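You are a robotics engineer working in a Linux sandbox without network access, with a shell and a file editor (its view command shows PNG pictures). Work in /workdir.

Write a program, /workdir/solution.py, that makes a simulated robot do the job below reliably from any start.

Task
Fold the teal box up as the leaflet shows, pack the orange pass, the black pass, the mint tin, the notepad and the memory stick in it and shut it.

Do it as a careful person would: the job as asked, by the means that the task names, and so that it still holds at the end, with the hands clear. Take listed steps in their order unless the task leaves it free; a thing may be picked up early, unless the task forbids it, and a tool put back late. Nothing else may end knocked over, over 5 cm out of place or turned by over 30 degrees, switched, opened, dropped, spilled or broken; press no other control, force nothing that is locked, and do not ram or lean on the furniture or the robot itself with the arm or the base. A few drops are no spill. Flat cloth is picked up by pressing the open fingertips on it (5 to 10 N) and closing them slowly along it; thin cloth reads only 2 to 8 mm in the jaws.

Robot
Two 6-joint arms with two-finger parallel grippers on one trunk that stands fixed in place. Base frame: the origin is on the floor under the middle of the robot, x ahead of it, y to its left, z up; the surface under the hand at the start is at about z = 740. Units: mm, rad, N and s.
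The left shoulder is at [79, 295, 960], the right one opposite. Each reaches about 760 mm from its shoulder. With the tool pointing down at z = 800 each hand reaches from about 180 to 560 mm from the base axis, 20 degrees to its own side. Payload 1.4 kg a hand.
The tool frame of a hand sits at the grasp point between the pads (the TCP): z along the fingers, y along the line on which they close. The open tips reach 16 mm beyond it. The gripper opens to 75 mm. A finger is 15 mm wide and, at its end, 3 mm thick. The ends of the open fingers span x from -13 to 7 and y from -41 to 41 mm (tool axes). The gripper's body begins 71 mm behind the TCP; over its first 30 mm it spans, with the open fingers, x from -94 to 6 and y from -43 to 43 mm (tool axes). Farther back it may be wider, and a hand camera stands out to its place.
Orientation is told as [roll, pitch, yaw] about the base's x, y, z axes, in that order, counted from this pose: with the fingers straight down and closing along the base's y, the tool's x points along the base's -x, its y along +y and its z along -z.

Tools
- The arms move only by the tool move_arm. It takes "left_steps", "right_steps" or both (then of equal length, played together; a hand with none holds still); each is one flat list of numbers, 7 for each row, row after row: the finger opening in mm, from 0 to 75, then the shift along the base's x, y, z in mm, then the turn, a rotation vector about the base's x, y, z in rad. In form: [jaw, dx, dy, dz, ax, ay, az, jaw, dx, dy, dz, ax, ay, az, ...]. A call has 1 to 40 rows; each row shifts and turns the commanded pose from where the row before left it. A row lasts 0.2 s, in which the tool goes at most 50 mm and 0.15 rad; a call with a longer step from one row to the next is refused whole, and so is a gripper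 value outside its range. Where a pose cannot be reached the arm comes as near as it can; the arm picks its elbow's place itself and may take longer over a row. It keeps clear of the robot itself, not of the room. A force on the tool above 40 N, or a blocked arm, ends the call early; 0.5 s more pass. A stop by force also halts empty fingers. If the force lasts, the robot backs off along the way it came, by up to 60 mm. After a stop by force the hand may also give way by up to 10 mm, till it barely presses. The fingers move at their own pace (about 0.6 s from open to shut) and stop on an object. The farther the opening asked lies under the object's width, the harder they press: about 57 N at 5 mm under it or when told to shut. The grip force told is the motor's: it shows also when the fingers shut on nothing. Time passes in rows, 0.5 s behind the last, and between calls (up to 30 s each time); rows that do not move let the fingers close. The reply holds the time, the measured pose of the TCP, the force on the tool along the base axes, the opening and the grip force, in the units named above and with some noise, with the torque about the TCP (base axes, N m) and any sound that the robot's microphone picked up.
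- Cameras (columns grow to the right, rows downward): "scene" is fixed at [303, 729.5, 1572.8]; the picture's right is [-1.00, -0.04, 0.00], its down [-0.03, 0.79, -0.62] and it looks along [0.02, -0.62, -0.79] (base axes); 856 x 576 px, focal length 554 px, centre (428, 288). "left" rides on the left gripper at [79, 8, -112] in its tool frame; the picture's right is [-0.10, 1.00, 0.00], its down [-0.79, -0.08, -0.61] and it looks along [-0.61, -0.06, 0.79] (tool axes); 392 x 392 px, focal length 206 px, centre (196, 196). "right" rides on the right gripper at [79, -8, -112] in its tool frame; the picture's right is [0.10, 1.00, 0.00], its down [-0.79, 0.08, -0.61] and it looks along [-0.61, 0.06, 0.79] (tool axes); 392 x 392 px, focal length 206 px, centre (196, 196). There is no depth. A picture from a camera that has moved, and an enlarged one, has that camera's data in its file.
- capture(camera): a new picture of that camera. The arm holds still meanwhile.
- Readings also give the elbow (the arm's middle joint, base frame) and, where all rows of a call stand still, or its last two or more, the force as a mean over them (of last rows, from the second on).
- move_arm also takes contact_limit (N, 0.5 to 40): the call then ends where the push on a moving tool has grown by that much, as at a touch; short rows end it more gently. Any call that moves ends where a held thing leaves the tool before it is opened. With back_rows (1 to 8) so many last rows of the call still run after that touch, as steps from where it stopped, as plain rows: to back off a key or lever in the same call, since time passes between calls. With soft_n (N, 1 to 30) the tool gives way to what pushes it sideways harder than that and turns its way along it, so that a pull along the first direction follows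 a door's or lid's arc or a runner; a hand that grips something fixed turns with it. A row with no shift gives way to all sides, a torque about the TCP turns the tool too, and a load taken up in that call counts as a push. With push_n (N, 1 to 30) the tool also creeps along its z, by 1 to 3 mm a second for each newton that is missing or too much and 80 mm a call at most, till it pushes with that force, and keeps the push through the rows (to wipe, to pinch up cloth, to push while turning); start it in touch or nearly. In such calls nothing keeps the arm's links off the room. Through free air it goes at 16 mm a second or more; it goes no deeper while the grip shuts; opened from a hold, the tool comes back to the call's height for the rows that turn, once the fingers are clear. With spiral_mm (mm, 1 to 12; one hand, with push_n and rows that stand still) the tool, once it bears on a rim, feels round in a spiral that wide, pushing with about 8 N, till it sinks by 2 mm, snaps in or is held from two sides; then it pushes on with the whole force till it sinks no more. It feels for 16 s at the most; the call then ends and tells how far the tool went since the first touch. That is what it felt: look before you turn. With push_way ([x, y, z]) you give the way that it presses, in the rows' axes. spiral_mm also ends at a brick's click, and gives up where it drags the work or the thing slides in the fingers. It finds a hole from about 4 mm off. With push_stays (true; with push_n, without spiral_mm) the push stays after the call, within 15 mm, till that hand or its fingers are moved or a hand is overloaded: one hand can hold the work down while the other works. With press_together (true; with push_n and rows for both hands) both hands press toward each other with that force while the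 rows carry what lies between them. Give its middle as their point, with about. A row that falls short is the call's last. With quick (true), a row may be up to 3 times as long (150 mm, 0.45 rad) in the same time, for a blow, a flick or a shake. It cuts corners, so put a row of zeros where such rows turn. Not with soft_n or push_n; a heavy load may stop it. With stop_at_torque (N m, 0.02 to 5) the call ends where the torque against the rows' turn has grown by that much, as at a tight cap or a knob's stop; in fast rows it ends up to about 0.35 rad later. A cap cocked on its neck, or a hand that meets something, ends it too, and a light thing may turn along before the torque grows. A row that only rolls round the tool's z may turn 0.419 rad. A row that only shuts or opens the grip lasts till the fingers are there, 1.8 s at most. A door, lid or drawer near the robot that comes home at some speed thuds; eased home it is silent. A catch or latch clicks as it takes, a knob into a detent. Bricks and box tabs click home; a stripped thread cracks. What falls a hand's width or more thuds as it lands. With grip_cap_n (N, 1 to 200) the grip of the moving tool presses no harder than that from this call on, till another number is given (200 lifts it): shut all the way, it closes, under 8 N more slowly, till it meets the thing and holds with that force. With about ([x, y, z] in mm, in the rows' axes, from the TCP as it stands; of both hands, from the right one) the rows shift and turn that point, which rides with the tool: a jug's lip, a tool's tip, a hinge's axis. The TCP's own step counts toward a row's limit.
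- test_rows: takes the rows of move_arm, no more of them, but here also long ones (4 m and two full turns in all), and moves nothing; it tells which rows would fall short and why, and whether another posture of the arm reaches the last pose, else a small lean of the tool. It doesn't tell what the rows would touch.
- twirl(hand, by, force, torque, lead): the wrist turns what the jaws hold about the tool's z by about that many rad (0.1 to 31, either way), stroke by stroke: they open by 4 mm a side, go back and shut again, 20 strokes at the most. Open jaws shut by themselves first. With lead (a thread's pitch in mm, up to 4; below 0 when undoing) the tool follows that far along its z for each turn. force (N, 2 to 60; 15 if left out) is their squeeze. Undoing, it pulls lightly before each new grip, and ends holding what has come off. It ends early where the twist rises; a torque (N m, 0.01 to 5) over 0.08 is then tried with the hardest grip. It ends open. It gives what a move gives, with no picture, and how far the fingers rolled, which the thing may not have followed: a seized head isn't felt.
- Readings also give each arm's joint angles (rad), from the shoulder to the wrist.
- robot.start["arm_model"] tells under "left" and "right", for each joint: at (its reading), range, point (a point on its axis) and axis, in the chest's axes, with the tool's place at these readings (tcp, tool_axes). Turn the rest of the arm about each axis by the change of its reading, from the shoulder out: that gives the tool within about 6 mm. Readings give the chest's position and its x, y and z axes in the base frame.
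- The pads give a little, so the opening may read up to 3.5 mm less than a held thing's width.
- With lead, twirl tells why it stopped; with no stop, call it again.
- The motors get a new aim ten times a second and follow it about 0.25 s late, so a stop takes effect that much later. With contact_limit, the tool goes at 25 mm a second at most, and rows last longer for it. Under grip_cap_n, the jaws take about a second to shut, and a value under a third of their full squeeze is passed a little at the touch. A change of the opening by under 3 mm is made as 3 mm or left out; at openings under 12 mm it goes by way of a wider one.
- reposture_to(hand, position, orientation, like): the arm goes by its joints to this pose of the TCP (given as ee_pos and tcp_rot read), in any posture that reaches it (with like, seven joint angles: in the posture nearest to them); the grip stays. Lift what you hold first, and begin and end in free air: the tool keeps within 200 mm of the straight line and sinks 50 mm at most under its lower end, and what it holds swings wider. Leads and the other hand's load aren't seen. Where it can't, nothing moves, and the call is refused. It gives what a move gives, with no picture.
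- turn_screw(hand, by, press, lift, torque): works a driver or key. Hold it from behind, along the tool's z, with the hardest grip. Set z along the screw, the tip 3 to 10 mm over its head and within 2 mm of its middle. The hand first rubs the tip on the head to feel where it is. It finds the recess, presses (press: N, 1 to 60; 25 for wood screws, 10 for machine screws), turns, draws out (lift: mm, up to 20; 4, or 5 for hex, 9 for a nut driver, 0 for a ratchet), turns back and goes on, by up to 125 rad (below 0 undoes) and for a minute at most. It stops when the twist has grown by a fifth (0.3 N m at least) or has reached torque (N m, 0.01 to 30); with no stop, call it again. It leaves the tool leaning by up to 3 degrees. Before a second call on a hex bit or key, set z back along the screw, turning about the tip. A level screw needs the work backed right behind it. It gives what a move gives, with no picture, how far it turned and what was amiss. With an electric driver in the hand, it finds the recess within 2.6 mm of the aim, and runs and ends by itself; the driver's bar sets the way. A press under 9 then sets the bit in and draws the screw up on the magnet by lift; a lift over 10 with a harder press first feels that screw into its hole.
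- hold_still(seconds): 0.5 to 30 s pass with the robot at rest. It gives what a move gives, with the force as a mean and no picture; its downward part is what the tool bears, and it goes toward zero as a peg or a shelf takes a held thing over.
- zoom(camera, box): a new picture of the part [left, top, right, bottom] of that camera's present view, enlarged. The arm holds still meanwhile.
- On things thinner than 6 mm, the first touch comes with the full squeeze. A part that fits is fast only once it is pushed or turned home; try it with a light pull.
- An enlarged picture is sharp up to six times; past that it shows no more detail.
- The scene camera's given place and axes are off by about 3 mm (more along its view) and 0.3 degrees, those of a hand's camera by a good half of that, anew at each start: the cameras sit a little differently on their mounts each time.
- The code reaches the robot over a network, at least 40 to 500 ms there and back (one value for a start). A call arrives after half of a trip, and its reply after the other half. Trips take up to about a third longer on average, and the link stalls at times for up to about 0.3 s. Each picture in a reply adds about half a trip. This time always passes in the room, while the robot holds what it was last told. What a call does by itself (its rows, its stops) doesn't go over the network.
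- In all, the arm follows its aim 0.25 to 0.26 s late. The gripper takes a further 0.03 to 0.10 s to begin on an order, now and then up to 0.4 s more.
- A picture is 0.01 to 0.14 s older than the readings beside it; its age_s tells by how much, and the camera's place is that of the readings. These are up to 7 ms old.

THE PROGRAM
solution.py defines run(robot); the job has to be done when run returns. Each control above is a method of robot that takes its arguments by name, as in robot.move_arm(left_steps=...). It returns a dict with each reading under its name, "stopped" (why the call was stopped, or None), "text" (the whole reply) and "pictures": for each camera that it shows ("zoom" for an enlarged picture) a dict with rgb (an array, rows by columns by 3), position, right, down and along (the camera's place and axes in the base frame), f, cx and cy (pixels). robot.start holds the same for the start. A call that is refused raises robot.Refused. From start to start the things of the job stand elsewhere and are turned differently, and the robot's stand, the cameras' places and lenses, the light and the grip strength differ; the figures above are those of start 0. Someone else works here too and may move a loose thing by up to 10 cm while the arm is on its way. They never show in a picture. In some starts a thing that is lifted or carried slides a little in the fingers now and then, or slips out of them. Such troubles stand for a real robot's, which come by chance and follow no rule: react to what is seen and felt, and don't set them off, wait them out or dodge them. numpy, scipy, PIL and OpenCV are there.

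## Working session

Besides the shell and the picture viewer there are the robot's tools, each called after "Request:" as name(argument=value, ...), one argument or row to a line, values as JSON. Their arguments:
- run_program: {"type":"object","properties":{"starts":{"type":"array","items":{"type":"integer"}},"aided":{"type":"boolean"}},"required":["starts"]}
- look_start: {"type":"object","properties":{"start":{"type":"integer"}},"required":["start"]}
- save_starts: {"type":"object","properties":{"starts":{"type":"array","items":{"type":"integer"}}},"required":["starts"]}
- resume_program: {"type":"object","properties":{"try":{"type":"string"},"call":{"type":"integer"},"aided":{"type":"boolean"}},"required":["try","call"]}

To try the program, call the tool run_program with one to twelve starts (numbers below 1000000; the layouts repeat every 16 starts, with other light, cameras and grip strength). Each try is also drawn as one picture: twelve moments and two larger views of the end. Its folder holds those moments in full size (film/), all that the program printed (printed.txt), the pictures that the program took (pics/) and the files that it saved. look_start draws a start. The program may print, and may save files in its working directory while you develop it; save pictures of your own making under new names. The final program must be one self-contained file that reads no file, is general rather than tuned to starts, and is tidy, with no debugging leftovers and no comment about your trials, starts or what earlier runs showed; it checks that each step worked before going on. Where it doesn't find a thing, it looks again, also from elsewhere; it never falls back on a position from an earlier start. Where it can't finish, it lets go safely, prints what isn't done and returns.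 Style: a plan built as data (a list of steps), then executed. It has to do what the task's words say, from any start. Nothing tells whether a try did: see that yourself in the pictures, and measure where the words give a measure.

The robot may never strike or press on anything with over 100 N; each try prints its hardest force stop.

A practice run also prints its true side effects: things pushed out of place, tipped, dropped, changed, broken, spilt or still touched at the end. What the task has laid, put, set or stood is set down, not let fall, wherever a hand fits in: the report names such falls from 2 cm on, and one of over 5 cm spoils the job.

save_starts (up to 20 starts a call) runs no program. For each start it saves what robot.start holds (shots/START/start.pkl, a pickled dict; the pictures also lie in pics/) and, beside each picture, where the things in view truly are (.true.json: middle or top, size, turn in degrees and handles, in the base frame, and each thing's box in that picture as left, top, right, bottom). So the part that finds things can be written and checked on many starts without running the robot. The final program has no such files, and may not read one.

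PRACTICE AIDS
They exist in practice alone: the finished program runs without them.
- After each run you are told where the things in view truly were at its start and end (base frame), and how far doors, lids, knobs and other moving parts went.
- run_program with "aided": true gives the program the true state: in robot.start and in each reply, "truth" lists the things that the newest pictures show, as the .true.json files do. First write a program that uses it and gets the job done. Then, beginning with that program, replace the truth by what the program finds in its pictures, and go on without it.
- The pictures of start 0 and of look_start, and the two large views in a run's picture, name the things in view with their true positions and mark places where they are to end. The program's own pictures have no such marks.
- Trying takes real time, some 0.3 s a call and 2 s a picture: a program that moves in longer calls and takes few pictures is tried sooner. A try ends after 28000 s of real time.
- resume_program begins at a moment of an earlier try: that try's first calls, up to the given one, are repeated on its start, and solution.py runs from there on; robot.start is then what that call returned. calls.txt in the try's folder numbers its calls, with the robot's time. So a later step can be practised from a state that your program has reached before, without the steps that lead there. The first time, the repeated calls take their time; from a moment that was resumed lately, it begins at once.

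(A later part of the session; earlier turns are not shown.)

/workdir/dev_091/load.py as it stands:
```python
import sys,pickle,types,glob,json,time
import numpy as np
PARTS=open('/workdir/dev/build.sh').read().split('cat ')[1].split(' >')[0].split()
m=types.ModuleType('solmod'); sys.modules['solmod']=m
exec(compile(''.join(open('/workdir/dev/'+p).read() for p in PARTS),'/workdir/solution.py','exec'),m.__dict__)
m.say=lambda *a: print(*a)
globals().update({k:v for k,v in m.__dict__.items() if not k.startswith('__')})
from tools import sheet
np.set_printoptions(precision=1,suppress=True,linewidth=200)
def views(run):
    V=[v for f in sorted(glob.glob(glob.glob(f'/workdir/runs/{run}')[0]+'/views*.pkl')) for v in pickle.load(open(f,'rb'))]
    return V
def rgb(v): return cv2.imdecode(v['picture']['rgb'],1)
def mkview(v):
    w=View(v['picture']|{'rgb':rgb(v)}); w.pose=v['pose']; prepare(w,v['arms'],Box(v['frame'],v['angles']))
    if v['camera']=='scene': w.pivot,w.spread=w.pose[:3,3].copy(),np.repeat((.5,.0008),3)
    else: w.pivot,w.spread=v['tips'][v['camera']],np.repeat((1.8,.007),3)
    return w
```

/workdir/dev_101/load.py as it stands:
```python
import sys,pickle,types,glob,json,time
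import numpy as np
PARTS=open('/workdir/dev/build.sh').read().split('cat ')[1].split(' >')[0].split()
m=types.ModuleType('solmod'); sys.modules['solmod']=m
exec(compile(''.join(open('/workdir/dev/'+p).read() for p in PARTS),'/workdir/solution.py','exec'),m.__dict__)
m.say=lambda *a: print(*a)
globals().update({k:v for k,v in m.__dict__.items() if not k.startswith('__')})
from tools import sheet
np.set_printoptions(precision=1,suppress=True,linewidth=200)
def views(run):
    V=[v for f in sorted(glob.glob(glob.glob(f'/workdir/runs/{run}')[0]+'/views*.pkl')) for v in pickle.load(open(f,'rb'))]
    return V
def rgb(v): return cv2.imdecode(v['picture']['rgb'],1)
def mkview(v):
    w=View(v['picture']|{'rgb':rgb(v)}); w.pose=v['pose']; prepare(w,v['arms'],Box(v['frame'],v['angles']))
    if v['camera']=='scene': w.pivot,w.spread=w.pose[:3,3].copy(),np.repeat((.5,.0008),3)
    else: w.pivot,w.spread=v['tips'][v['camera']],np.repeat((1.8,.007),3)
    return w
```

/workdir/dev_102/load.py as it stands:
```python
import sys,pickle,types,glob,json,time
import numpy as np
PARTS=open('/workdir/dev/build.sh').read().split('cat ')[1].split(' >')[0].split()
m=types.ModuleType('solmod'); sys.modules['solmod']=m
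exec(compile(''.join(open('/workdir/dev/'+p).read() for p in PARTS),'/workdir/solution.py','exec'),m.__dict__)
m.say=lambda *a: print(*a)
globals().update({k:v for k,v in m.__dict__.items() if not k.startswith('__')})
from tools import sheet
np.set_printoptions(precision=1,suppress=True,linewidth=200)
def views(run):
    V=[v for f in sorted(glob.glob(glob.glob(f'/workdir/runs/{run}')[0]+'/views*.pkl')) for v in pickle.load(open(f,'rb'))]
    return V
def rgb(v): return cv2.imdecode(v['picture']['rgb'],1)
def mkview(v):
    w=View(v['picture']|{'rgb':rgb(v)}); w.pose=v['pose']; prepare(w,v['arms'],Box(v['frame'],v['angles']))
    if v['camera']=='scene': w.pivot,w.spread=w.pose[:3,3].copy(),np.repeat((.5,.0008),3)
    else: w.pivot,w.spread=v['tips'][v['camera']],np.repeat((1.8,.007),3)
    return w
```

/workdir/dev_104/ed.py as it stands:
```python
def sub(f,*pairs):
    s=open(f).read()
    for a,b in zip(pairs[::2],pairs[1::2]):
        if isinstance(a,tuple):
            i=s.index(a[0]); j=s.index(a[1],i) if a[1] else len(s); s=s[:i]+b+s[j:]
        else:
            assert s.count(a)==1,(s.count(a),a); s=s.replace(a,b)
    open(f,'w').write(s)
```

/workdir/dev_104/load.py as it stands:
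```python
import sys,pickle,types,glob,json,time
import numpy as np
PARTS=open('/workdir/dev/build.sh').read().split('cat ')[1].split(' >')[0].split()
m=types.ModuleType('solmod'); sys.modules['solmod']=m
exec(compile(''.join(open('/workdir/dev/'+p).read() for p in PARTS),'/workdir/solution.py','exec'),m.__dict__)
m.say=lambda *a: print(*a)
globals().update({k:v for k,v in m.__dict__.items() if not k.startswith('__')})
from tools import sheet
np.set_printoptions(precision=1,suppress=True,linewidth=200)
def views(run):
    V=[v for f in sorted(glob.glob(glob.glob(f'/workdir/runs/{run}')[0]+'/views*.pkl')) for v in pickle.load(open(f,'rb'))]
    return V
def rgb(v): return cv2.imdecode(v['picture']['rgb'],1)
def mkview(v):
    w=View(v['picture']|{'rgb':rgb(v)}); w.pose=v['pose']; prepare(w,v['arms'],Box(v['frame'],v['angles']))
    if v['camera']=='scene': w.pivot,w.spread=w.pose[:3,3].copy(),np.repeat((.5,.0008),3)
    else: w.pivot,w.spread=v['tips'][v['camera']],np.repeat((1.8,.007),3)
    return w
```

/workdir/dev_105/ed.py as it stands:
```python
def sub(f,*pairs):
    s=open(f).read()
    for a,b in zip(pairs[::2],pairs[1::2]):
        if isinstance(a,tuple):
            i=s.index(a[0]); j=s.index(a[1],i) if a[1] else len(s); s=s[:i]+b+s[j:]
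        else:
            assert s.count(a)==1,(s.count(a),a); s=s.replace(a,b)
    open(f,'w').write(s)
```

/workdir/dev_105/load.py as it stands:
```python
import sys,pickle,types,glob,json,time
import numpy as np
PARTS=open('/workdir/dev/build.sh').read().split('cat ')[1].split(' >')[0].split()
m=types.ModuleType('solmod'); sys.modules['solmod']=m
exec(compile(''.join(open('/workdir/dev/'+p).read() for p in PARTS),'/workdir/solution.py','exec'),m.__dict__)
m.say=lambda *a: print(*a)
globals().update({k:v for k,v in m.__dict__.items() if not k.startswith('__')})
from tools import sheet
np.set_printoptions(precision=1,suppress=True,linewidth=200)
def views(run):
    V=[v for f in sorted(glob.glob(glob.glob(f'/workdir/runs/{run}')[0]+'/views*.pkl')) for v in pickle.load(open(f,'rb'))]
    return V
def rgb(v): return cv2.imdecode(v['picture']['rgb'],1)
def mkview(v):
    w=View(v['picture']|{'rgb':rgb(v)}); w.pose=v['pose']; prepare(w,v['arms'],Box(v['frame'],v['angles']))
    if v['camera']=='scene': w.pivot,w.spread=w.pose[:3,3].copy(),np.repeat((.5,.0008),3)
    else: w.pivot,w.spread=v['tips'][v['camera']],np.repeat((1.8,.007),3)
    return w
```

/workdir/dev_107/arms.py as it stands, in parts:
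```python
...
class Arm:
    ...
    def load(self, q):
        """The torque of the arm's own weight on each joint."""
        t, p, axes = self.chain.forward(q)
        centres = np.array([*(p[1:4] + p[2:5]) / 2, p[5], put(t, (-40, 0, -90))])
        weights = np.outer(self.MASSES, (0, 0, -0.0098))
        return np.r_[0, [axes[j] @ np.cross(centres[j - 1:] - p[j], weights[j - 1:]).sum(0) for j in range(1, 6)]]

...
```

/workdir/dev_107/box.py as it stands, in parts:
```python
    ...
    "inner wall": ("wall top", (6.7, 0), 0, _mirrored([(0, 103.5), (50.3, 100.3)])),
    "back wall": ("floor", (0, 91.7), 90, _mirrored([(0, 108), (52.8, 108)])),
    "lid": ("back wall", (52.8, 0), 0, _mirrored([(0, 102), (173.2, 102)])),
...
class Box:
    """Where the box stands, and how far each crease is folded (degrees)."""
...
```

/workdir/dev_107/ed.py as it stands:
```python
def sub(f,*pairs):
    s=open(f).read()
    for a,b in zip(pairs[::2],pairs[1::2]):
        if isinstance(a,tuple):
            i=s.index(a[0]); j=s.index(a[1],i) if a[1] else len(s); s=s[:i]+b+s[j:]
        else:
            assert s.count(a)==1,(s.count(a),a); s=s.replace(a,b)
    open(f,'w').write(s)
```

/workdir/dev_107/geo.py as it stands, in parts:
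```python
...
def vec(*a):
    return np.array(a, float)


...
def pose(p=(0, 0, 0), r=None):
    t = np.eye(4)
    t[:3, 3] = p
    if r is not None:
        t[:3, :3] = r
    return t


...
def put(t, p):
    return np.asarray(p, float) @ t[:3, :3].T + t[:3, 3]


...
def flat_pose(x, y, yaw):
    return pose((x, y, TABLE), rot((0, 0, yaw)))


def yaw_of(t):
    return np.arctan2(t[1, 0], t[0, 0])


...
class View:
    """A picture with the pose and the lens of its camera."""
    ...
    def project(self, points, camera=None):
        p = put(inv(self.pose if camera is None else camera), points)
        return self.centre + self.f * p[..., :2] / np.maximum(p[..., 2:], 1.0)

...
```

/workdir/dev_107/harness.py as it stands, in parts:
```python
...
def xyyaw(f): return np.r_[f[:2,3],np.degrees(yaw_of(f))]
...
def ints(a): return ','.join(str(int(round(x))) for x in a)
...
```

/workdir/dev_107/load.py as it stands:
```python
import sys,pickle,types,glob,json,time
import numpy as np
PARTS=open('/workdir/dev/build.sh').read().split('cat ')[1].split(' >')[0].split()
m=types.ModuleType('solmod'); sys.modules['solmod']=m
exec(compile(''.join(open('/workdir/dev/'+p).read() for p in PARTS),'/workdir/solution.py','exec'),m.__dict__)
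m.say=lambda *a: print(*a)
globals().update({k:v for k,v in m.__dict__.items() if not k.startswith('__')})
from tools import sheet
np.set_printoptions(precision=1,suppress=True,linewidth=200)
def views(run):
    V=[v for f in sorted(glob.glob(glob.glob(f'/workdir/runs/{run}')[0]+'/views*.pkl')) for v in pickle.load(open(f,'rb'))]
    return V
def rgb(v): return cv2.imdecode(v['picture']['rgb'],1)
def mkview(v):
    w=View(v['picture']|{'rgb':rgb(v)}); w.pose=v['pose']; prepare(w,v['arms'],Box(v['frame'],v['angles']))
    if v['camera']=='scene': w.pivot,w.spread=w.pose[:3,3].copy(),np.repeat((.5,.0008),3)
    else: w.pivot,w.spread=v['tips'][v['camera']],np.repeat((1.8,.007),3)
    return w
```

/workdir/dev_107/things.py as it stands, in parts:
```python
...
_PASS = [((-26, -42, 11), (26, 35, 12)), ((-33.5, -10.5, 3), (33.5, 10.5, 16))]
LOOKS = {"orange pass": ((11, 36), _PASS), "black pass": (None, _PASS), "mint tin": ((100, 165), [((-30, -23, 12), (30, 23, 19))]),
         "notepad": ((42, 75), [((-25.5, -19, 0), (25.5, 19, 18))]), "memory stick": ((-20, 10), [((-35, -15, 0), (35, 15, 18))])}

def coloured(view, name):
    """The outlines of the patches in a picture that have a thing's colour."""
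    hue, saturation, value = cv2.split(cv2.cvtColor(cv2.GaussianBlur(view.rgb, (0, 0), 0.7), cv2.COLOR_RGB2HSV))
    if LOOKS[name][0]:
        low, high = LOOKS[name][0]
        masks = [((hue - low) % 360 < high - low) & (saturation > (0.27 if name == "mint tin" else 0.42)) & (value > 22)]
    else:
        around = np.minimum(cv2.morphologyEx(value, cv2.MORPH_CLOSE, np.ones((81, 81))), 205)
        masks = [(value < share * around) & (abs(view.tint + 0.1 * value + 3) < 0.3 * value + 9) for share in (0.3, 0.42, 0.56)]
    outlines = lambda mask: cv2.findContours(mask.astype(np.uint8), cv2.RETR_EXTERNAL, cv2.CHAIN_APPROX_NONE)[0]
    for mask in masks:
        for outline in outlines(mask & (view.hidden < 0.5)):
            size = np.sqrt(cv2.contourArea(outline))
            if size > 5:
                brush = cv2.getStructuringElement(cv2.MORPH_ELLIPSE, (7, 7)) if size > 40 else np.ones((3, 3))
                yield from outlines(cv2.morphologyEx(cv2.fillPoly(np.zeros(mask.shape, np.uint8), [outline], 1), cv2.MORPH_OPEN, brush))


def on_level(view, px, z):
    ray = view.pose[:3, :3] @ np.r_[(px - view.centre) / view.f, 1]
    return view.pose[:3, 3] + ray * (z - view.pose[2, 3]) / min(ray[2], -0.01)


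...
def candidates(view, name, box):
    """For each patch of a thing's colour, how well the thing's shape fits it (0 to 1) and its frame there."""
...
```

View /tmp/a.png

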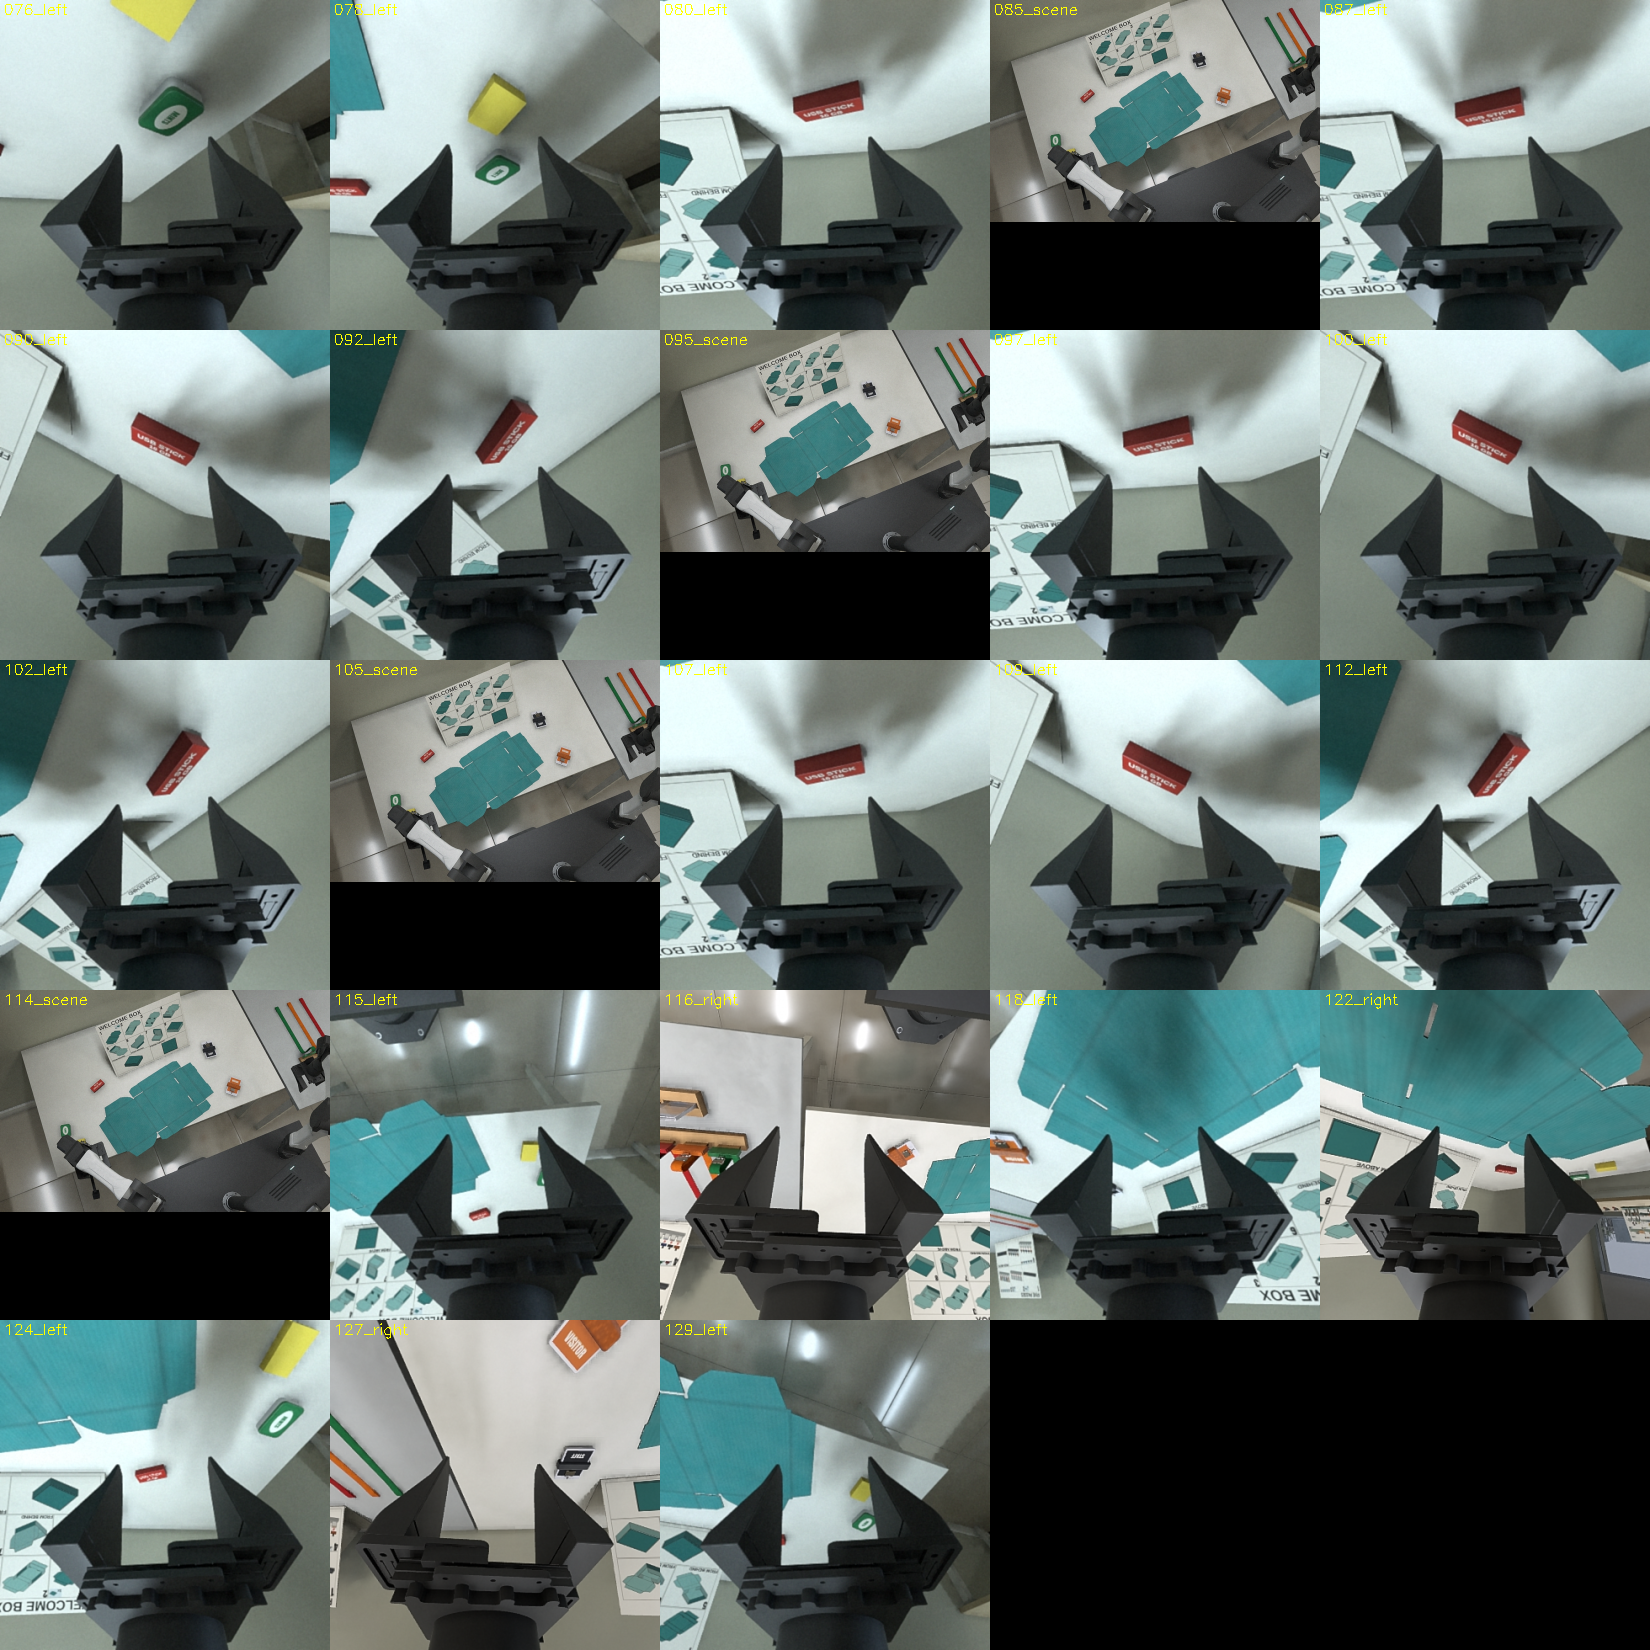

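```bash
cd /workdir/dev; cat ../runs/107_start214/pics/080_left.json; cat > pv.py <<'E'
from load import *
def pview(path):
    j=json.load(open(path[:-4]+'.json')); im=cv2.imread(path)[...,::-1]
    j=j.get('camera',j) if isinstance(j.get('camera'),dict) else j
    return View(j|{'rgb':im})
if __name__=='__main__':
    ims=[]
    for n in ('080','090','092','124'):
        w=pview(f'/workdir/runs/107_start214/pics/{n}_left.png')
        box=Box(flat_pose(509,59,np.radians(13)))
        print(n,[(round(s,2),ints(xyyaw(f))) for s,f in candidates(w,'memory stick',box)])
        im=np.clip(w.rgb,0,255).astype(np.uint8); im=cv2.resize(im,None,fx=4,fy=4,interpolation=0)
        for o in coloured(w,'memory stick'): cv2.polylines(im,[o*4+2],True,(0,255,0),1); c=(o.mean((0,1))*4).astype(int)
        ims.append(im[c[1]-200:c[1]+200,c[0]-200:c[0]+200])
    cv2.imwrite('/tmp/a.png',np.hstack(ims)[...,::-1])
E
./py pv.py
```

```text
{"position": [529.3, 350.7, 837.0], "right": [-0.0484, 0.9925, 0.1125], "down": [0.0721, -0.1089, 0.9914], "along": [0.9962, 0.0561, -0.0664], "f": 205.7, "cx": 196.0, "cy": 196.0, "age_s": 0.039}080 [(np.float64(0.73), '732,376,-67')]
090 [(np.float64(0.69), '728,383,-63')]
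092 [(np.float64(0.72), '728,369,-78')]
124 [(np.float64(0.77), '732,375,-69')]
```

View /tmp/a.png

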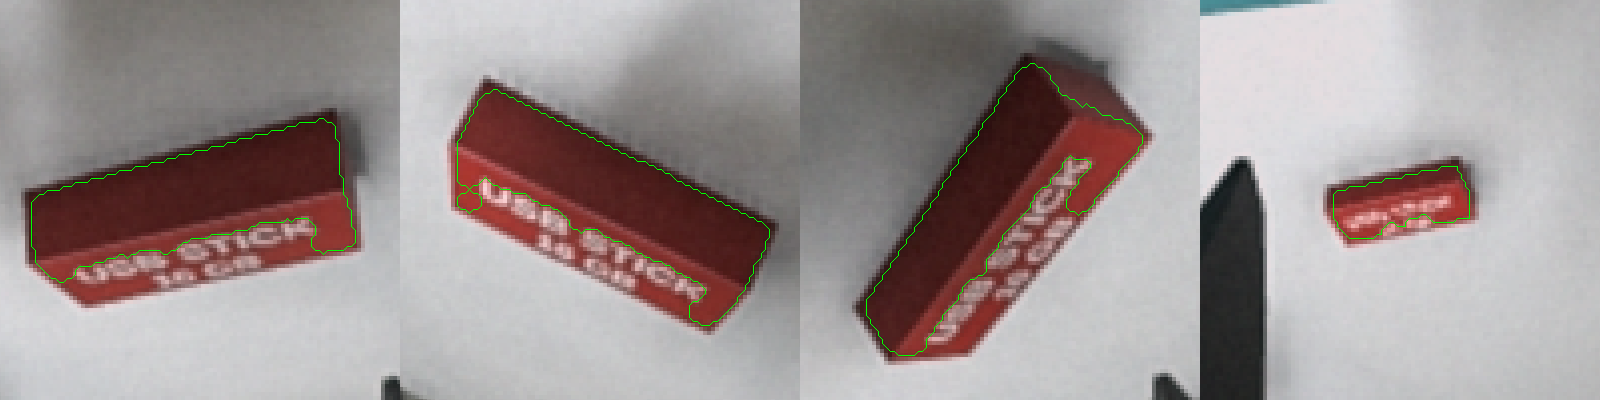

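```bash
cd /workdir/dev; nproc; cat > tb.py <<'E'
from load import *
src=open('/workdir/dev/things.py').read()
a=src.index('def coloured'); b=src.index('def on_level')
old=src[a:b]
two=old.replace('''(saturation > (0.27 if name == "mint tin" else 0.42)) & (value > 22)]''','''(saturation > least) & (value > 22) for least in (0.42, 0.27)]''')
hull=lambda s:s.replace('[outline], 1), cv2.MORPH_OPEN','[outline if "pass" in name else cv2.convexHull(outline)], 1), cv2.MORPH_OPEN')
variants=[old,hull(old),two,hull(two)]
assert len(set(variants))==4
fs=[]
for s in variants:
    d=m.__dict__; exec(s,d); fs.append(d['coloured'])
rows=[]
for run in sys.argv[2:]:
    V=views(run); W=pickle.load(open(f'/workdir/runs/{run}/ck_0.pkl','rb'))[1][2]
    last={}
    for v in V:
        T={t['name']:t for t in v['truth'] or []}; last|=T
        if v['camera']=='scene' and v['n']>70 or 130<v['n'] and v['angles']['back wall']<6 or v['n']<48 or v['angles']['back wall']>60: continue
        w=mkview(v); box=Box(v['frame'],v['angles'])
        for name in ('orange pass','mint tin','notepad','memory stick'):
            c=put(W,np.array(last[name]['centre'])) if name in last else vec(0,0,0)
            for k,f in enumerate(fs):
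                if name=='orange pass' and k in (1,3): continue
                m.coloured=f
                cands=[(s,*(fr[:2,3]-c[:2]),(np.degrees(yaw_of(fr)-yaw_of(W))-last.get(name,{}).get('yaw',0)+45)%90-45) for s,fr in m.candidates(w,name,box)]
                px=w.project(c)
                rows.append((run,v['n'],v['camera'],name,k,np.linalg.norm(c-w.pose[:3,3]),px,c[2],cands))
pickle.dump(rows,open(sys.argv[1],'wb'))
E
(timeout 570 ./py tb.py /tmp/r1.pkl 105_start30{0,2,3,4,5,6,7,8,9} 105_start31{0,1} &  timeout 570 ./py tb.py /tmp/r2.pkl 101_start8{0,1,2,3,4,5,6,8} 101_start9{0,2,4,5}; wait); ls -la /tmp/r?.pkl
```

```text
2
-rw-r--r-- 1 agent agent 1540490 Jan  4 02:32 /tmp/r1.pkl
-rw-r--r-- 1 agent agent 1517013 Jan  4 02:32 /tmp/r2.pkl
```

```bash
cd /workdir/dev; cat > tb2.py <<'E'
import pickle,numpy as np
R=pickle.load(open('/tmp/r1.pkl','rb'))+pickle.load(open('/tmp/r2.pkl','rb'))
for name in ('orange pass','mint tin','notepad','memory stick'):
  for kind in ('close','boxed','scene'):
    for k in range(4):
        rows=[r for r in R if r[3]==name and r[4]==k]
        if not rows: continue
        sel=[r for r in rows if (r[2]=='scene' if kind=='scene' else r[2]!='scene' and r[5]<270 and abs(r[6][0]-196)<50 and 60<r[6][1]<215 and (r[7]>750.3)==(kind=='boxed'))]
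        best=[max([c for c in r[8] if np.hypot(c[1],c[2])<25],default=(0,0,0,0)) for r in sel]
        B=np.array(best); ok=B[:,0]>0.6
        false=[c[0] for r in rows for c in r[8] if np.hypot(c[1],c[2])>60 and c[0]>0.68]
        print(name,kind,k,len(B),'like p2/10/50',np.percentile(B[:,0],(2,10,50)).round(2),'err50/95',np.percentile(np.hypot(B[ok,1],B[ok,2]),(50,95)).round(1),'yaw',np.percentile(abs(B[ok,3]),(50,95)).round(1),*(['false',len(false),np.round(sorted(false)[-3:],2)] if kind=='close' else []))
E
python tb2.py
```

```text
orange pass close 0 81 like p2/10/50 [0.79 0.81 0.83] err50/95 [2.4 3.8] yaw [0.4 1.1] false 0 []
orange pass close 2 81 like p2/10/50 [0.86 0.92 0.94] err50/95 [2.1 3.3] yaw [0.4 1.4] false 0 []
orange pass boxed 0 199 like p2/10/50 [0.  0.  0.8] err50/95 [2.3 5.4] yaw [0.5 1.8]
orange pass boxed 2 199 like p2/10/50 [0.   0.   0.86] err50/95 [1.9 5.8] yaw [0.4 1.4]
orange pass scene 0 32 like p2/10/50 [0.   0.   0.77] err50/95 [2.4 5.6] yaw [1.6 5.6]
orange pass scene 2 32 like p2/10/50 [0.   0.   0.87] err50/95 [1.8 5.6] yaw [1.1 3. ]
mint tin close 0 80 like p2/10/50 [0.84 0.86 0.91] err50/95 [2.  3.2] yaw [0.6 3. ] false 1 [0.79]
mint tin close 1 80 like p2/10/50 [0.87 0.9  0.93] err50/95 [1.6 3.2] yaw [0.7 2.1] false 29 [0.82 0.83 0.84]
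mint tin close 2 80 like p2/10/50 [0.84 0.86 0.91] err50/95 [2.  3.2] yaw [0.6 3. ] false 2 [0.76 0.79]
mint tin close 3 80 like p2/10/50 [0.87 0.9  0.93] err50/95 [1.6 3.2] yaw [0.7 2.1] false 30 [0.82 0.83 0.84]
mint tin boxed 0 149 like p2/10/50 [0.   0.   0.94] err50/95 [1.5 3.1] yaw [0.6 1.7]
mint tin boxed 1 149 like p2/10/50 [0.   0.   0.94] err50/95 [1.5 3.8] yaw [0.9 3.4]
mint tin boxed 2 149 like p2/10/50 [0.   0.   0.94] err50/95 [1.5 3.1] yaw [0.6 1.9]
mint tin boxed 3 149 like p2/10/50 [0.   0.   0.95] err50/95 [1.5 3.6] yaw [0.9 2.9]
mint tin scene 0 32 like p2/10/50 [0.   0.   0.64] err50/95 [1.2 2. ] yaw [4.5 9.7]
mint tin scene 1 32 like p2/10/50 [0.   0.   0.85] err50/95 [1.2 3.8] yaw [3.6 9.7]
mint tin scene 2 32 like p2/10/50 [0.   0.   0.64] err50/95 [1.2 2. ] yaw [4.5 9.7]
mint tin scene 3 32 like p2/10/50 [0.   0.   0.85] err50/95 [1.2 3.8] yaw [3.6 9.7]
notepad close 0 87 like p2/10/50 [0.82 0.9  0.92] err50/95 [2.1 4. ] yaw [0.8 2.7] false 0 []
notepad close 1 87 like p2/10/50 [0.84 0.92 0.94] err50/95 [1.8 4. ] yaw [0.9 2.2] false 0 []
notepad close 2 87 like p2/10/50 [0.85 0.96 0.97] err50/95 [1.6 3.4] yaw [0.6 2. ] false 0 []
notepad close 3 87 like p2/10/50 [0.87 0.97 0.98] err50/95 [1.5 3.2] yaw [0.3 1.4] false 0 []
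notepad boxed 0 176 like p2/10/50 [0.   0.   0.89] err50/95 [2.7 6. ] yaw [1.4 6.5]
notepad boxed 1 176 like p2/10/50 [0.   0.   0.93] err50/95 [2.4 5.3] yaw [1.4 5.9]
notepad boxed 2 176 like p2/10/50 [0.   0.   0.91] err50/95 [2.6 5.6] yaw [1.5 6.3]
notepad boxed 3 176 like p2/10/50 [0.   0.   0.94] err50/95 [2.3 4.8] yaw [1.3 5.3]
notepad scene 0 32 like p2/10/50 [0.   0.   0.77] err50/95 [1.8 2.9] yaw [3.9 7.9]
notepad scene 1 32 like p2/10/50 [0.  0.  0.8] err50/95 [1.8 4.6] yaw [1.6 9.1]
notepad scene 2 32 like p2/10/50 [0.  0.  0.9] err50/95 [1.  1.7] yaw [1.4 5.5]
notepad scene 3 32 like p2/10/50 [0.   0.   0.93] err50/95 [0.9 1.6] yaw [1.1 5.5]
memory stick close 0 151 like p2/10/50 [0.65 0.76 0.89] err50/95 [2.3 4. ] yaw [0.9 3.4] false 8 [0.76 0.76 0.79]
memory stick close 1 151 like p2/10/50 [0.75 0.87 0.92] err50/95 [2.1 4.3] yaw [1. 3.] false 7 [0.81 0.88 0.89]
memory stick close 2 151 like p2/10/50 [0.74 0.88 0.93] err50/95 [1.7 3.1] yaw [0.7 2.3] false 12 [0.76 0.78 0.79]
memory stick close 3 151 like p2/10/50 [0.77 0.91 0.95] err50/95 [1.7 3.7] yaw [0.6 2.3] false 10 [0.82 0.88 0.89]
memory stick boxed 0 201 like p2/10/50 [0.   0.   0.78] err50/95 [ 4.3 10.5] yaw [1.  6.4]
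memory stick boxed 1 201 like p2/10/50 [0.   0.   0.89] err50/95 [3.4 7.9] yaw [0.9 4.7]
memory stick boxed 2 201 like p2/10/50 [0.   0.   0.86] err50/95 [3.6 9. ] yaw [0.8 5.2]
memory stick boxed 3 201 like p2/10/50 [0.   0.   0.92] err50/95 [2.9 7.9] yaw [0.7 4. ]
memory stick scene 0 32 like p2/10/50 [0.   0.   0.79] err50/95 [1.9 3.5] yaw [1.3 7.7]
memory stick scene 1 32 like p2/10/50 [0.   0.   0.83] err50/95 [1.4 2.5] yaw [1.1 6.5]
memory stick scene 2 32 like p2/10/50 [0.   0.   0.87] err50/95 [1.4 3.1] yaw [1.4 4.2]
memory stick scene 3 32 like p2/10/50 [0.  0.  0.9] err50/95 [1.  2.1] yaw [1.4 4.2]
```

```bash
cd /workdir/dev; python - <<'E'
import pickle,numpy as np
R=pickle.load(open('/tmp/r1.pkl','rb'))+pickle.load(open('/tmp/r2.pkl','rb'))
for name in ('mint tin','memory stick'):
    print(name,*[f"{r[0][9:]}:{r[1]}{r[2][0]} {c[0]:.2f} {c[1]:.0f},{c[2]:.0f} |" for r in R if r[3]==name and r[4]==3 for c in r[8] if np.hypot(c[1],c[2])>60 and c[0]>0.68])
for name in ('orange pass','mint tin','notepad','memory stick'):
    k=2 if 'pass' in name else 3
    out=[]
    for r in R:
        if r[3]==name and r[4]==k and r[2]!='scene' and r[5]<270 and abs(r[6][0]-196)<50 and 60<r[6][1]<215 and r[7]<750.3:
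            b=max([c for c in r[8] if np.hypot(c[1],c[2])<25],default=(0,0,0,0))
            if b[0]<0.85: out.append(f"{r[0][9:]}:{r[1]}{r[2][0]} {b[0]:.2f} {r[6].round()}")
    print(name,*out)
E
```

```text
mint tin 302:811r 0.76 119,5 | 302:819r 0.68 122,8 | 302:831r 0.77 129,8 | 303:704r 0.72 120,63 | 303:714r 0.72 120,62 | 305:706l 0.73 71,-2 | 305:718r 0.76 124,54 | 306:714r 0.76 121,65 | 307:683r 0.80 122,50 | 308:817r 0.69 120,-1 | 308:821r 0.82 133,8 | 309:754r 0.81 128,54 | 310:799r 0.73 131,5 | 310:807r 0.72 135,8 | 310:820r 0.77 127,9 | 310:824r 0.80 139,3 | 311:760l 0.84 71,-12 | 311:761l 0.79 71,-11 | 80:690r 0.72 124,56 | 81:626r 0.74 133,27 | 82:732r 0.73 137,42 | 83:668r 0.68 129,45 | 84:768r 0.76 129,6 | 85:680r 0.78 119,45 | 86:777r 0.71 138,8 | 86:781r 0.76 137,8 | 90:656l 0.82 -76,20 | 92:674r 0.77 127,51 | 94:864r 0.81 139,31 | 94:864r 0.83 139,32 |
memory stick 302:792l 0.82 -57,-110 | 304:620l 0.81 -11,-116 | 304:620l 0.81 -11,-115 | 305:683l 0.89 -10,-126 | 306:683l 0.88 -4,-125 | 309:723l 0.79 -12,-85 | 309:723l 0.78 -11,-83 | 81:593l 0.70 -35,-112 | 86:748l 0.76 -45,-125 | 95:649l 0.76 -9,-121 |
orange pass 310:50r 0.83 [186. 113.]
mint tin
notepad 310:108l 0.83 [241. 193.] 86:130l 0.76 [242. 191.]
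memory stick 303:54l 0.79 [234. 197.] 303:636l 0.82 [231. 199.] 310:104l 0.77 [162.  68.] 311:88l 0.82 [194.  91.] 311:709l 0.83 [197. 156.] 81:570l 0.72 [243. 202.] 81:588l 0.75 [195. 136.] 83:619l 0.54 [151. 211.] 90:68l 0.80 [163. 200.] 90:627l 0.78 [162. 203.] 95:55l 0.83 [228. 200.]
```

```bash
cd /workdir/dev; python - <<'E'
s=open('tb.py').read()
s=s.replace("variants=[old,hull(old),two,hull(two)]","""solid=lambda k:two.replace('[outline], 1), cv2.MORPH_OPEN',f'[outline if "pass" in name or size**2<{k}*cv2.contourArea(cv2.convexHull(outline)) else cv2.convexHull(outline)], 1), cv2.MORPH_OPEN')
after=two.replace("yield from outlines(cv2.morph","yield from map((lambda o:o) if 'pass' in name else (lambda o: outlines(cv2.fillConvexPoly(np.zeros(mask.shape,np.uint8),cv2.convexHull(o),1))[0]),outlines(cv2.morph").replace("brush))","brush)))")
variants=[two,solid(0.6),solid(0.72),after]""").replace("if name=='orange pass' and k in (1,3): continue","if name=='orange pass': continue")
open('tb.py','w').write(s)
E
(timeout 570 ./py tb.py /tmp/r1.pkl 105_start30{0,2,3,4,5,6,7,8,9} 105_start31{0,1} &  timeout 570 ./py tb.py /tmp/r2.pkl 101_start8{0,1,2,3,4,5,6,8} 101_start9{0,2,4,5}; wait); python tb2.py
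```

```text
mint tin close 0 80 like p2/10/50 [0.84 0.86 0.91] err50/95 [2.  3.2] yaw [0.6 3. ] false 2 [0.76 0.79]
mint tin close 1 80 like p2/10/50 [0.87 0.9  0.93] err50/95 [1.6 3.2] yaw [0.7 2.1] false 3 [0.68 0.81 0.83]
mint tin close 2 80 like p2/10/50 [0.87 0.9  0.93] err50/95 [1.6 3.2] yaw [0.7 2.1] false 3 [0.68 0.81 0.83]
mint tin close 3 80 like p2/10/50 [0.87 0.88 0.92] err50/95 [1.7 3.2] yaw [0.8 2.3] false 3 [0.78 0.83 0.84]
mint tin boxed 0 149 like p2/10/50 [0.   0.   0.94] err50/95 [1.5 3.1] yaw [0.6 1.9]
mint tin boxed 1 149 like p2/10/50 [0.   0.   0.94] err50/95 [1.3 3.1] yaw [0.9 2.9]
mint tin boxed 2 149 like p2/10/50 [0.   0.   0.94] err50/95 [1.3 3.1] yaw [0.9 2.9]
mint tin boxed 3 149 like p2/10/50 [0.   0.   0.94] err50/95 [1.6 4.4] yaw [0.7 2.7]
mint tin scene 0 32 like p2/10/50 [0.   0.   0.64] err50/95 [1.2 2. ] yaw [4.5 9.7]
mint tin scene 1 32 like p2/10/50 [0.   0.   0.66] err50/95 [1.  2.2] yaw [3.3 9.9]
mint tin scene 2 32 like p2/10/50 [0.   0.   0.66] err50/95 [1.  2.2] yaw [3.3 9.9]
mint tin scene 3 32 like p2/10/50 [0.   0.   0.84] err50/95 [1.2 2.5] yaw [2.8 9.7]
notepad close 0 87 like p2/10/50 [0.85 0.96 0.97] err50/95 [1.6 3.4] yaw [0.6 2. ] false 0 []
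notepad close 1 87 like p2/10/50 [0.87 0.97 0.98] err50/95 [1.5 3.2] yaw [0.3 1.4] false 0 []
notepad close 2 87 like p2/10/50 [0.87 0.97 0.98] err50/95 [1.5 3.2] yaw [0.3 1.4] false 0 []
notepad close 3 87 like p2/10/50 [0.86 0.97 0.98] err50/95 [1.5 3.1] yaw [0.4 1.3] false 0 []
notepad boxed 0 176 like p2/10/50 [0.   0.   0.91] err50/95 [2.6 5.6] yaw [1.5 6.3]
notepad boxed 1 176 like p2/10/50 [0.   0.   0.94] err50/95 [2.3 4.8] yaw [1.3 5.3]
notepad boxed 2 176 like p2/10/50 [0.   0.   0.93] err50/95 [2.4 4.9] yaw [1.3 5.3]
notepad boxed 3 176 like p2/10/50 [0.   0.   0.93] err50/95 [2.4 5. ] yaw [1.2 6.7]
notepad scene 0 32 like p2/10/50 [0.  0.  0.9] err50/95 [1.  1.7] yaw [1.4 5.5]
notepad scene 1 32 like p2/10/50 [0.   0.   0.93] err50/95 [0.9 1.6] yaw [1.1 5.5]
notepad scene 2 32 like p2/10/50 [0.   0.   0.93] err50/95 [0.9 1.6] yaw [1.1 5.5]
notepad scene 3 32 like p2/10/50 [0.   0.   0.92] err50/95 [1.2 1.5] yaw [1.  5.5]
memory stick close 0 151 like p2/10/50 [0.74 0.88 0.93] err50/95 [1.7 3.1] yaw [0.7 2.3] false 12 [0.76 0.78 0.79]
memory stick close 1 151 like p2/10/50 [0.77 0.91 0.95] err50/95 [1.7 3.7] yaw [0.6 2.3] false 9 [0.81 0.88 0.89]
memory stick close 2 151 like p2/10/50 [0.77 0.91 0.95] err50/95 [1.7 3.7] yaw [0.6 2.3] false 10 [0.79 0.81 0.81]
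memory stick close 3 151 like p2/10/50 [0.77 0.91 0.95] err50/95 [1.7 3.4] yaw [0.6 2.2] false 13 [0.82 0.82 0.86]
memory stick boxed 0 201 like p2/10/50 [0.   0.   0.86] err50/95 [3.6 9. ] yaw [0.8 5.2]
memory stick boxed 1 201 like p2/10/50 [0.   0.   0.92] err50/95 [2.9 7.9] yaw [0.7 4. ]
memory stick boxed 2 201 like p2/10/50 [0.   0.   0.91] err50/95 [3.  7.9] yaw [0.7 4.3]
memory stick boxed 3 201 like p2/10/50 [0.  0.  0.9] err50/95 [3.4 8. ] yaw [0.6 4.7]
memory stick scene 0 32 like p2/10/50 [0.   0.   0.87] err50/95 [1.4 3.1] yaw [1.4 4.2]
memory stick scene 1 32 like p2/10/50 [0.  0.  0.9] err50/95 [1.  2.1] yaw [1.4 4.2]
memory stick scene 2 32 like p2/10/50 [0.  0.  0.9] err50/95 [1.  2.1] yaw [1.4 4.2]
memory stick scene 3 32 like p2/10/50 [0.  0.  0.9] err50/95 [1.1 1.9] yaw [1.5 4.2]
```

```bash
cd /workdir/dev; python - <<'E'
import pickle,numpy as np
R=pickle.load(open('/tmp/r1.pkl','rb'))+pickle.load(open('/tmp/r2.pkl','rb'))
for k in (0,2):
  for name in ('mint tin','memory stick'):
    out=[]
    for r in R:
        if r[3]==name and r[4]==k:
            f=max([c[0] for c in r[8] if np.hypot(c[1],c[2])>25],default=0); t=max([c[0] for c in r[8] if np.hypot(c[1],c[2])<25],default=0)
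            if f>0.68: out.append(f"{r[0][9:]}:{r[1]}{r[2][0]} {f:.2f}/{t:.2f}")
    print(k,name,*out)
E
cat > tb3.py <<'E'
exec(open('tb.py').read().split('rows=[]')[0])
def pview(path):
    j=json.load(open(path[:-4]+'.json')); im=cv2.imread(path)[...,::-1]
    return View(j|{'rgb':im})
for n in ('080_left','087_left','090_left','092_left','124_left','085_scene','115_left'):
    w=pview(f'/workdir/runs/107_start214/pics/{n}.png'); box=Box(flat_pose(509,59,np.radians(13))); out=[]
    for f in fs:
        m.coloured=f; out.append(max([f"{s:.2f} {ints(xyyaw(fr))}" for s,fr in m.candidates(w,'memory stick',box)],default='-'))
    print(n,*out,sep=' | ')
E
./py tb3.py
```

```text
0 mint tin 94:864r 0.79/0.92
0 memory stick 302:792l 0.69/0.00 304:620l 0.76/0.00 305:683l 0.75/0.00 306:683l 0.75/0.00 308:784l 0.71/0.00 309:723l 0.76/0.00 80:659l 0.74/0.00 80:689l 0.77/0.80 81:593l 0.73/0.00 82:731l 0.81/0.78 83:667l 0.87/0.00 84:733l 0.81/0.00 85:679l 0.84/0.00 90:694r 0.80/0.83 92:643l 0.79/0.00 92:673l 0.82/0.00 94:816l 0.78/0.00 95:649l 0.69/0.00 95:681l 0.84/0.00
2 mint tin 83:668r 0.68/0.94 94:864r 0.83/0.93
2 memory stick 302:792l 0.78/0.00 304:620l 0.81/0.00 305:683l 0.75/0.00 306:683l 0.75/0.00 308:784l 0.71/0.00 309:723l 0.79/0.00 80:659l 0.74/0.00 81:593l 0.70/0.00 83:667l 0.87/0.00 84:733l 0.81/0.00 90:694r 0.80/0.87 92:643l 0.79/0.00 94:816l 0.77/0.00 95:649l 0.69/0.00 95:681l 0.85/0.87
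080_left | 0.88 731,378,-70 | 0.88 731,377,-70 | 0.88 731,377,-70 | 0.89 731,377,-70
087_left | 0.86 733,377,-70 | 0.87 733,377,-70 | 0.87 733,377,-70 | 0.88 734,375,-70
090_left | 0.85 731,383,-70 | 0.85 733,381,-70 | 0.85 733,381,-70 | 0.86 733,381,-70
092_left | 0.88 730,372,-69 | 0.89 732,370,-70 | 0.89 732,370,-70 | 0.88 731,370,-75
124_left | 0.90 730,374,-74 | 0.96 729,373,-69 | 0.96 729,373,-69 | 0.96 730,373,-70
085_scene | 0.89 700,376,-67 | 0.93 701,378,-70 | 0.93 701,378,-70 | 0.91 701,376,-70
115_left | 0.77 717,376,-60 | 0.81 716,376,-64 | 0.81 716,376,-64 | 0.81 717,376,-60
```

```bash
cd /workdir/dev; python - <<'E'
from ed import sub
sub('things.py','''(saturation > (0.27 if name == "mint tin" else 0.42)) & (value > 22)]''','''(saturation > least) & (value > 22) for least in (0.42, 0.27)]''',
'''            size = np.sqrt(cv2.contourArea(outline))
            if size > 5:
                brush = cv2.getStructuringElement(cv2.MORPH_ELLIPSE, (7, 7)) if size > 40 else np.ones((3, 3))
                yield from outlines(cv2.morphologyEx(cv2.fillPoly(np.zeros(mask.shape, np.uint8), [outline], 1), cv2.MORPH_OPEN, brush))
''','''            area, hull = cv2.contourArea(outline), cv2.convexHull(outline)
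            if area > 25:
                # Lettering may cut a bay into a plain block's patch.
                whole = hull if "pass" not in name and area > 0.72 * cv2.contourArea(hull) else outline
                brush = cv2.getStructuringElement(cv2.MORPH_ELLIPSE, (7, 7)) if area > 1600 else np.ones((3, 3))
                yield from outlines(cv2.morphologyEx(cv2.fillPoly(np.zeros(mask.shape, np.uint8), [whole], 1), cv2.MORPH_OPEN, brush))
''')
E
rm -f tb3.py
for s in 107_start213 107_start220 107_start221 102_start200 102_start211; do echo $s; grep -n -i -B4 -A1 "stop" ../runs/$s/calls.txt | cut -c1-200 | head -12; done; head -3 ../runs/107_start213/calls.txt | cut -c1-300; grep -H STOP -B3 ../runs/{089,091,101,105}_*/log.txt | cut -c9-190
```

```text
107_start213
107_start220
107_start221
102_start200
102_start211
1 1.5 s move_arm
2 3.1 s move_arm
3 3.2 s capture
089_start59/log.txt-[459]  see ls 228/313 341,-33,4 e1,0,0 l0,0,1 Rw34~1(33)
089_start59/log.txt-[459]  settle [1.0] l(-90, 0, 0) 
089_start59/log.txt-[465]   stand 3.2 51 48.1 2.1 [ 2.  1. -2.] [4.7, -1.4, 21.4]
089_start59/log.txt:[468] STOP stopped in row 7 (left hand): the force on the tool passed its limit at 40 N (the readings are from after the stop); the commanded pose is now the meas

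089_start64/log.txt-[179]  see rs 99/101 358,-129,-3 e0,-1,0 r0,0,0 Rs10~3(12)
089_start64/log.txt-[179]  settle [0.7] r(-90, 0, -20) 
089_start64/log.txt-[185]   stand 2.4 66 65.0 11.9 [ 1. -1. -4.] [3.3, -0.9, 21.4]
089_start64/log.txt:[189] STOP stopped in row 8 (right hand): the force on the tool passed its limit at 40 N (the readings are from after the stop); the commanded pose is now the mea

089_start66/log.txt-[117]  see rs 233/239 354,-111,-8 e0,0,0 r0,0,0 Rs38~1(38)
089_start66/log.txt-[117]  settle [0.98] r(90, 0, -20) 
089_start66/log.txt-[123]   stand 3.1 55 51.9 1.2 [ 1. -2. -1.] [5.3, 1.2, 21.2]
089_start66/log.txt:[125] STOP stopped in row 7 (right hand): the force on the tool passed its limit at 40 N (the readings are from after the stop); the commanded pose is now the mea

089_start70/log.txt-[179]  settle [0.63] l(-90, -12, 40) 
089_start70/log.txt-[182]  see ls 257/291 413,58,18 e0,0,0 l0,0,0
089_start70/log.txt-[187]   stand 2.8 54 51.0 0.0 [2. 1. 2.] [5.8, -0.1, 19.8]
089_start70/log.txt:[189] STOP stopped in row 7 (left hand): the force on the tool passed its limit at 40 N (the readings are from after the stop); the commanded pose is now the meas

091_start61/log.txt-[142]  settle [1.0, 0.85] r(90, 0, 0) 
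091_start61/log.txt-[146]  see rs 226/241 375,-118,22 e0,0,0 r0,0,0
091_start61/log.txt-[149]   stand 6.7 66 62.4 0.1 [-2.  1. -2.] [1.8, -2.2, 25.4]
091_start61/log.txt:[150] STOP stopped in row 3 (right hand): the force on the tool passed its limit at 40 N (the readings are from after the stop); the commanded pose is now the mea

091_start67/log.txt-[116]  see rs 220/260 359,-182,14 e0,0,0 r-1,0,1 Rs49~1(49)
091_start67/log.txt-[116]  settle [1.0] r(-90, 0, 0) 
091_start67/log.txt-[122]   stand 1.6 48 45.3 0.7 [ 3.  0. -2.] [5.0, -0.4, 22.9]
091_start67/log.txt:[124] STOP stopped in row 10 (right hand): the force on the tool passed its limit at 40 N (the readings are from after the stop); the commanded pose is now the me

091_start71/log.txt-[122] STEP 6 Push right side t 234 cpu 12
091_start71/log.txt-[122]  settle [0.77] r(90, 0, 18, -45) l(-72, 55, 45, 18, 0) 
091_start71/log.txt-[127]  see lrs 251/284 396,-136,-1 e1,0,0 l0,-1,0 r0,0,0
091_start71/log.txt:[128] STOP None ["left  row 12 (row 12: the arm would meet the robot's body; short by 4.0 mm and 0.017 rad)"]

105_start301/log.txt-[431] LEFT 3 9
105_start301/log.txt-[434] LEFT 7 12
105_start301/log.txt-[438]   seat 8.8 9.4 4.5 89.5 90.4 90.1 heard: click, click
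105_start301/log.txt:[440] STOP stopped in row 7 (right hand): the force on the tool passed its limit at 46 N (the readings are from after the stop); the commanded pose is now the me

105_start308/log.txt-[137]  see rs 236/242 417,-154,-2 e1,0,0 r-1,0,0 Rs5~3(7)
105_start308/log.txt-[137]  settle [0.75] r(-90, 0, -20) 
105_start308/log.txt-[143]   stand 1.5 66 63.8 5.1 [-1. -3.  1.] [3.1, -0.7, 23.0]
105_start308/log.txt:[144] STOP stopped in row 10 (right hand): the force on the tool passed its limit at 40 N (the readings are from after the stop); the commanded pose is now the m
```

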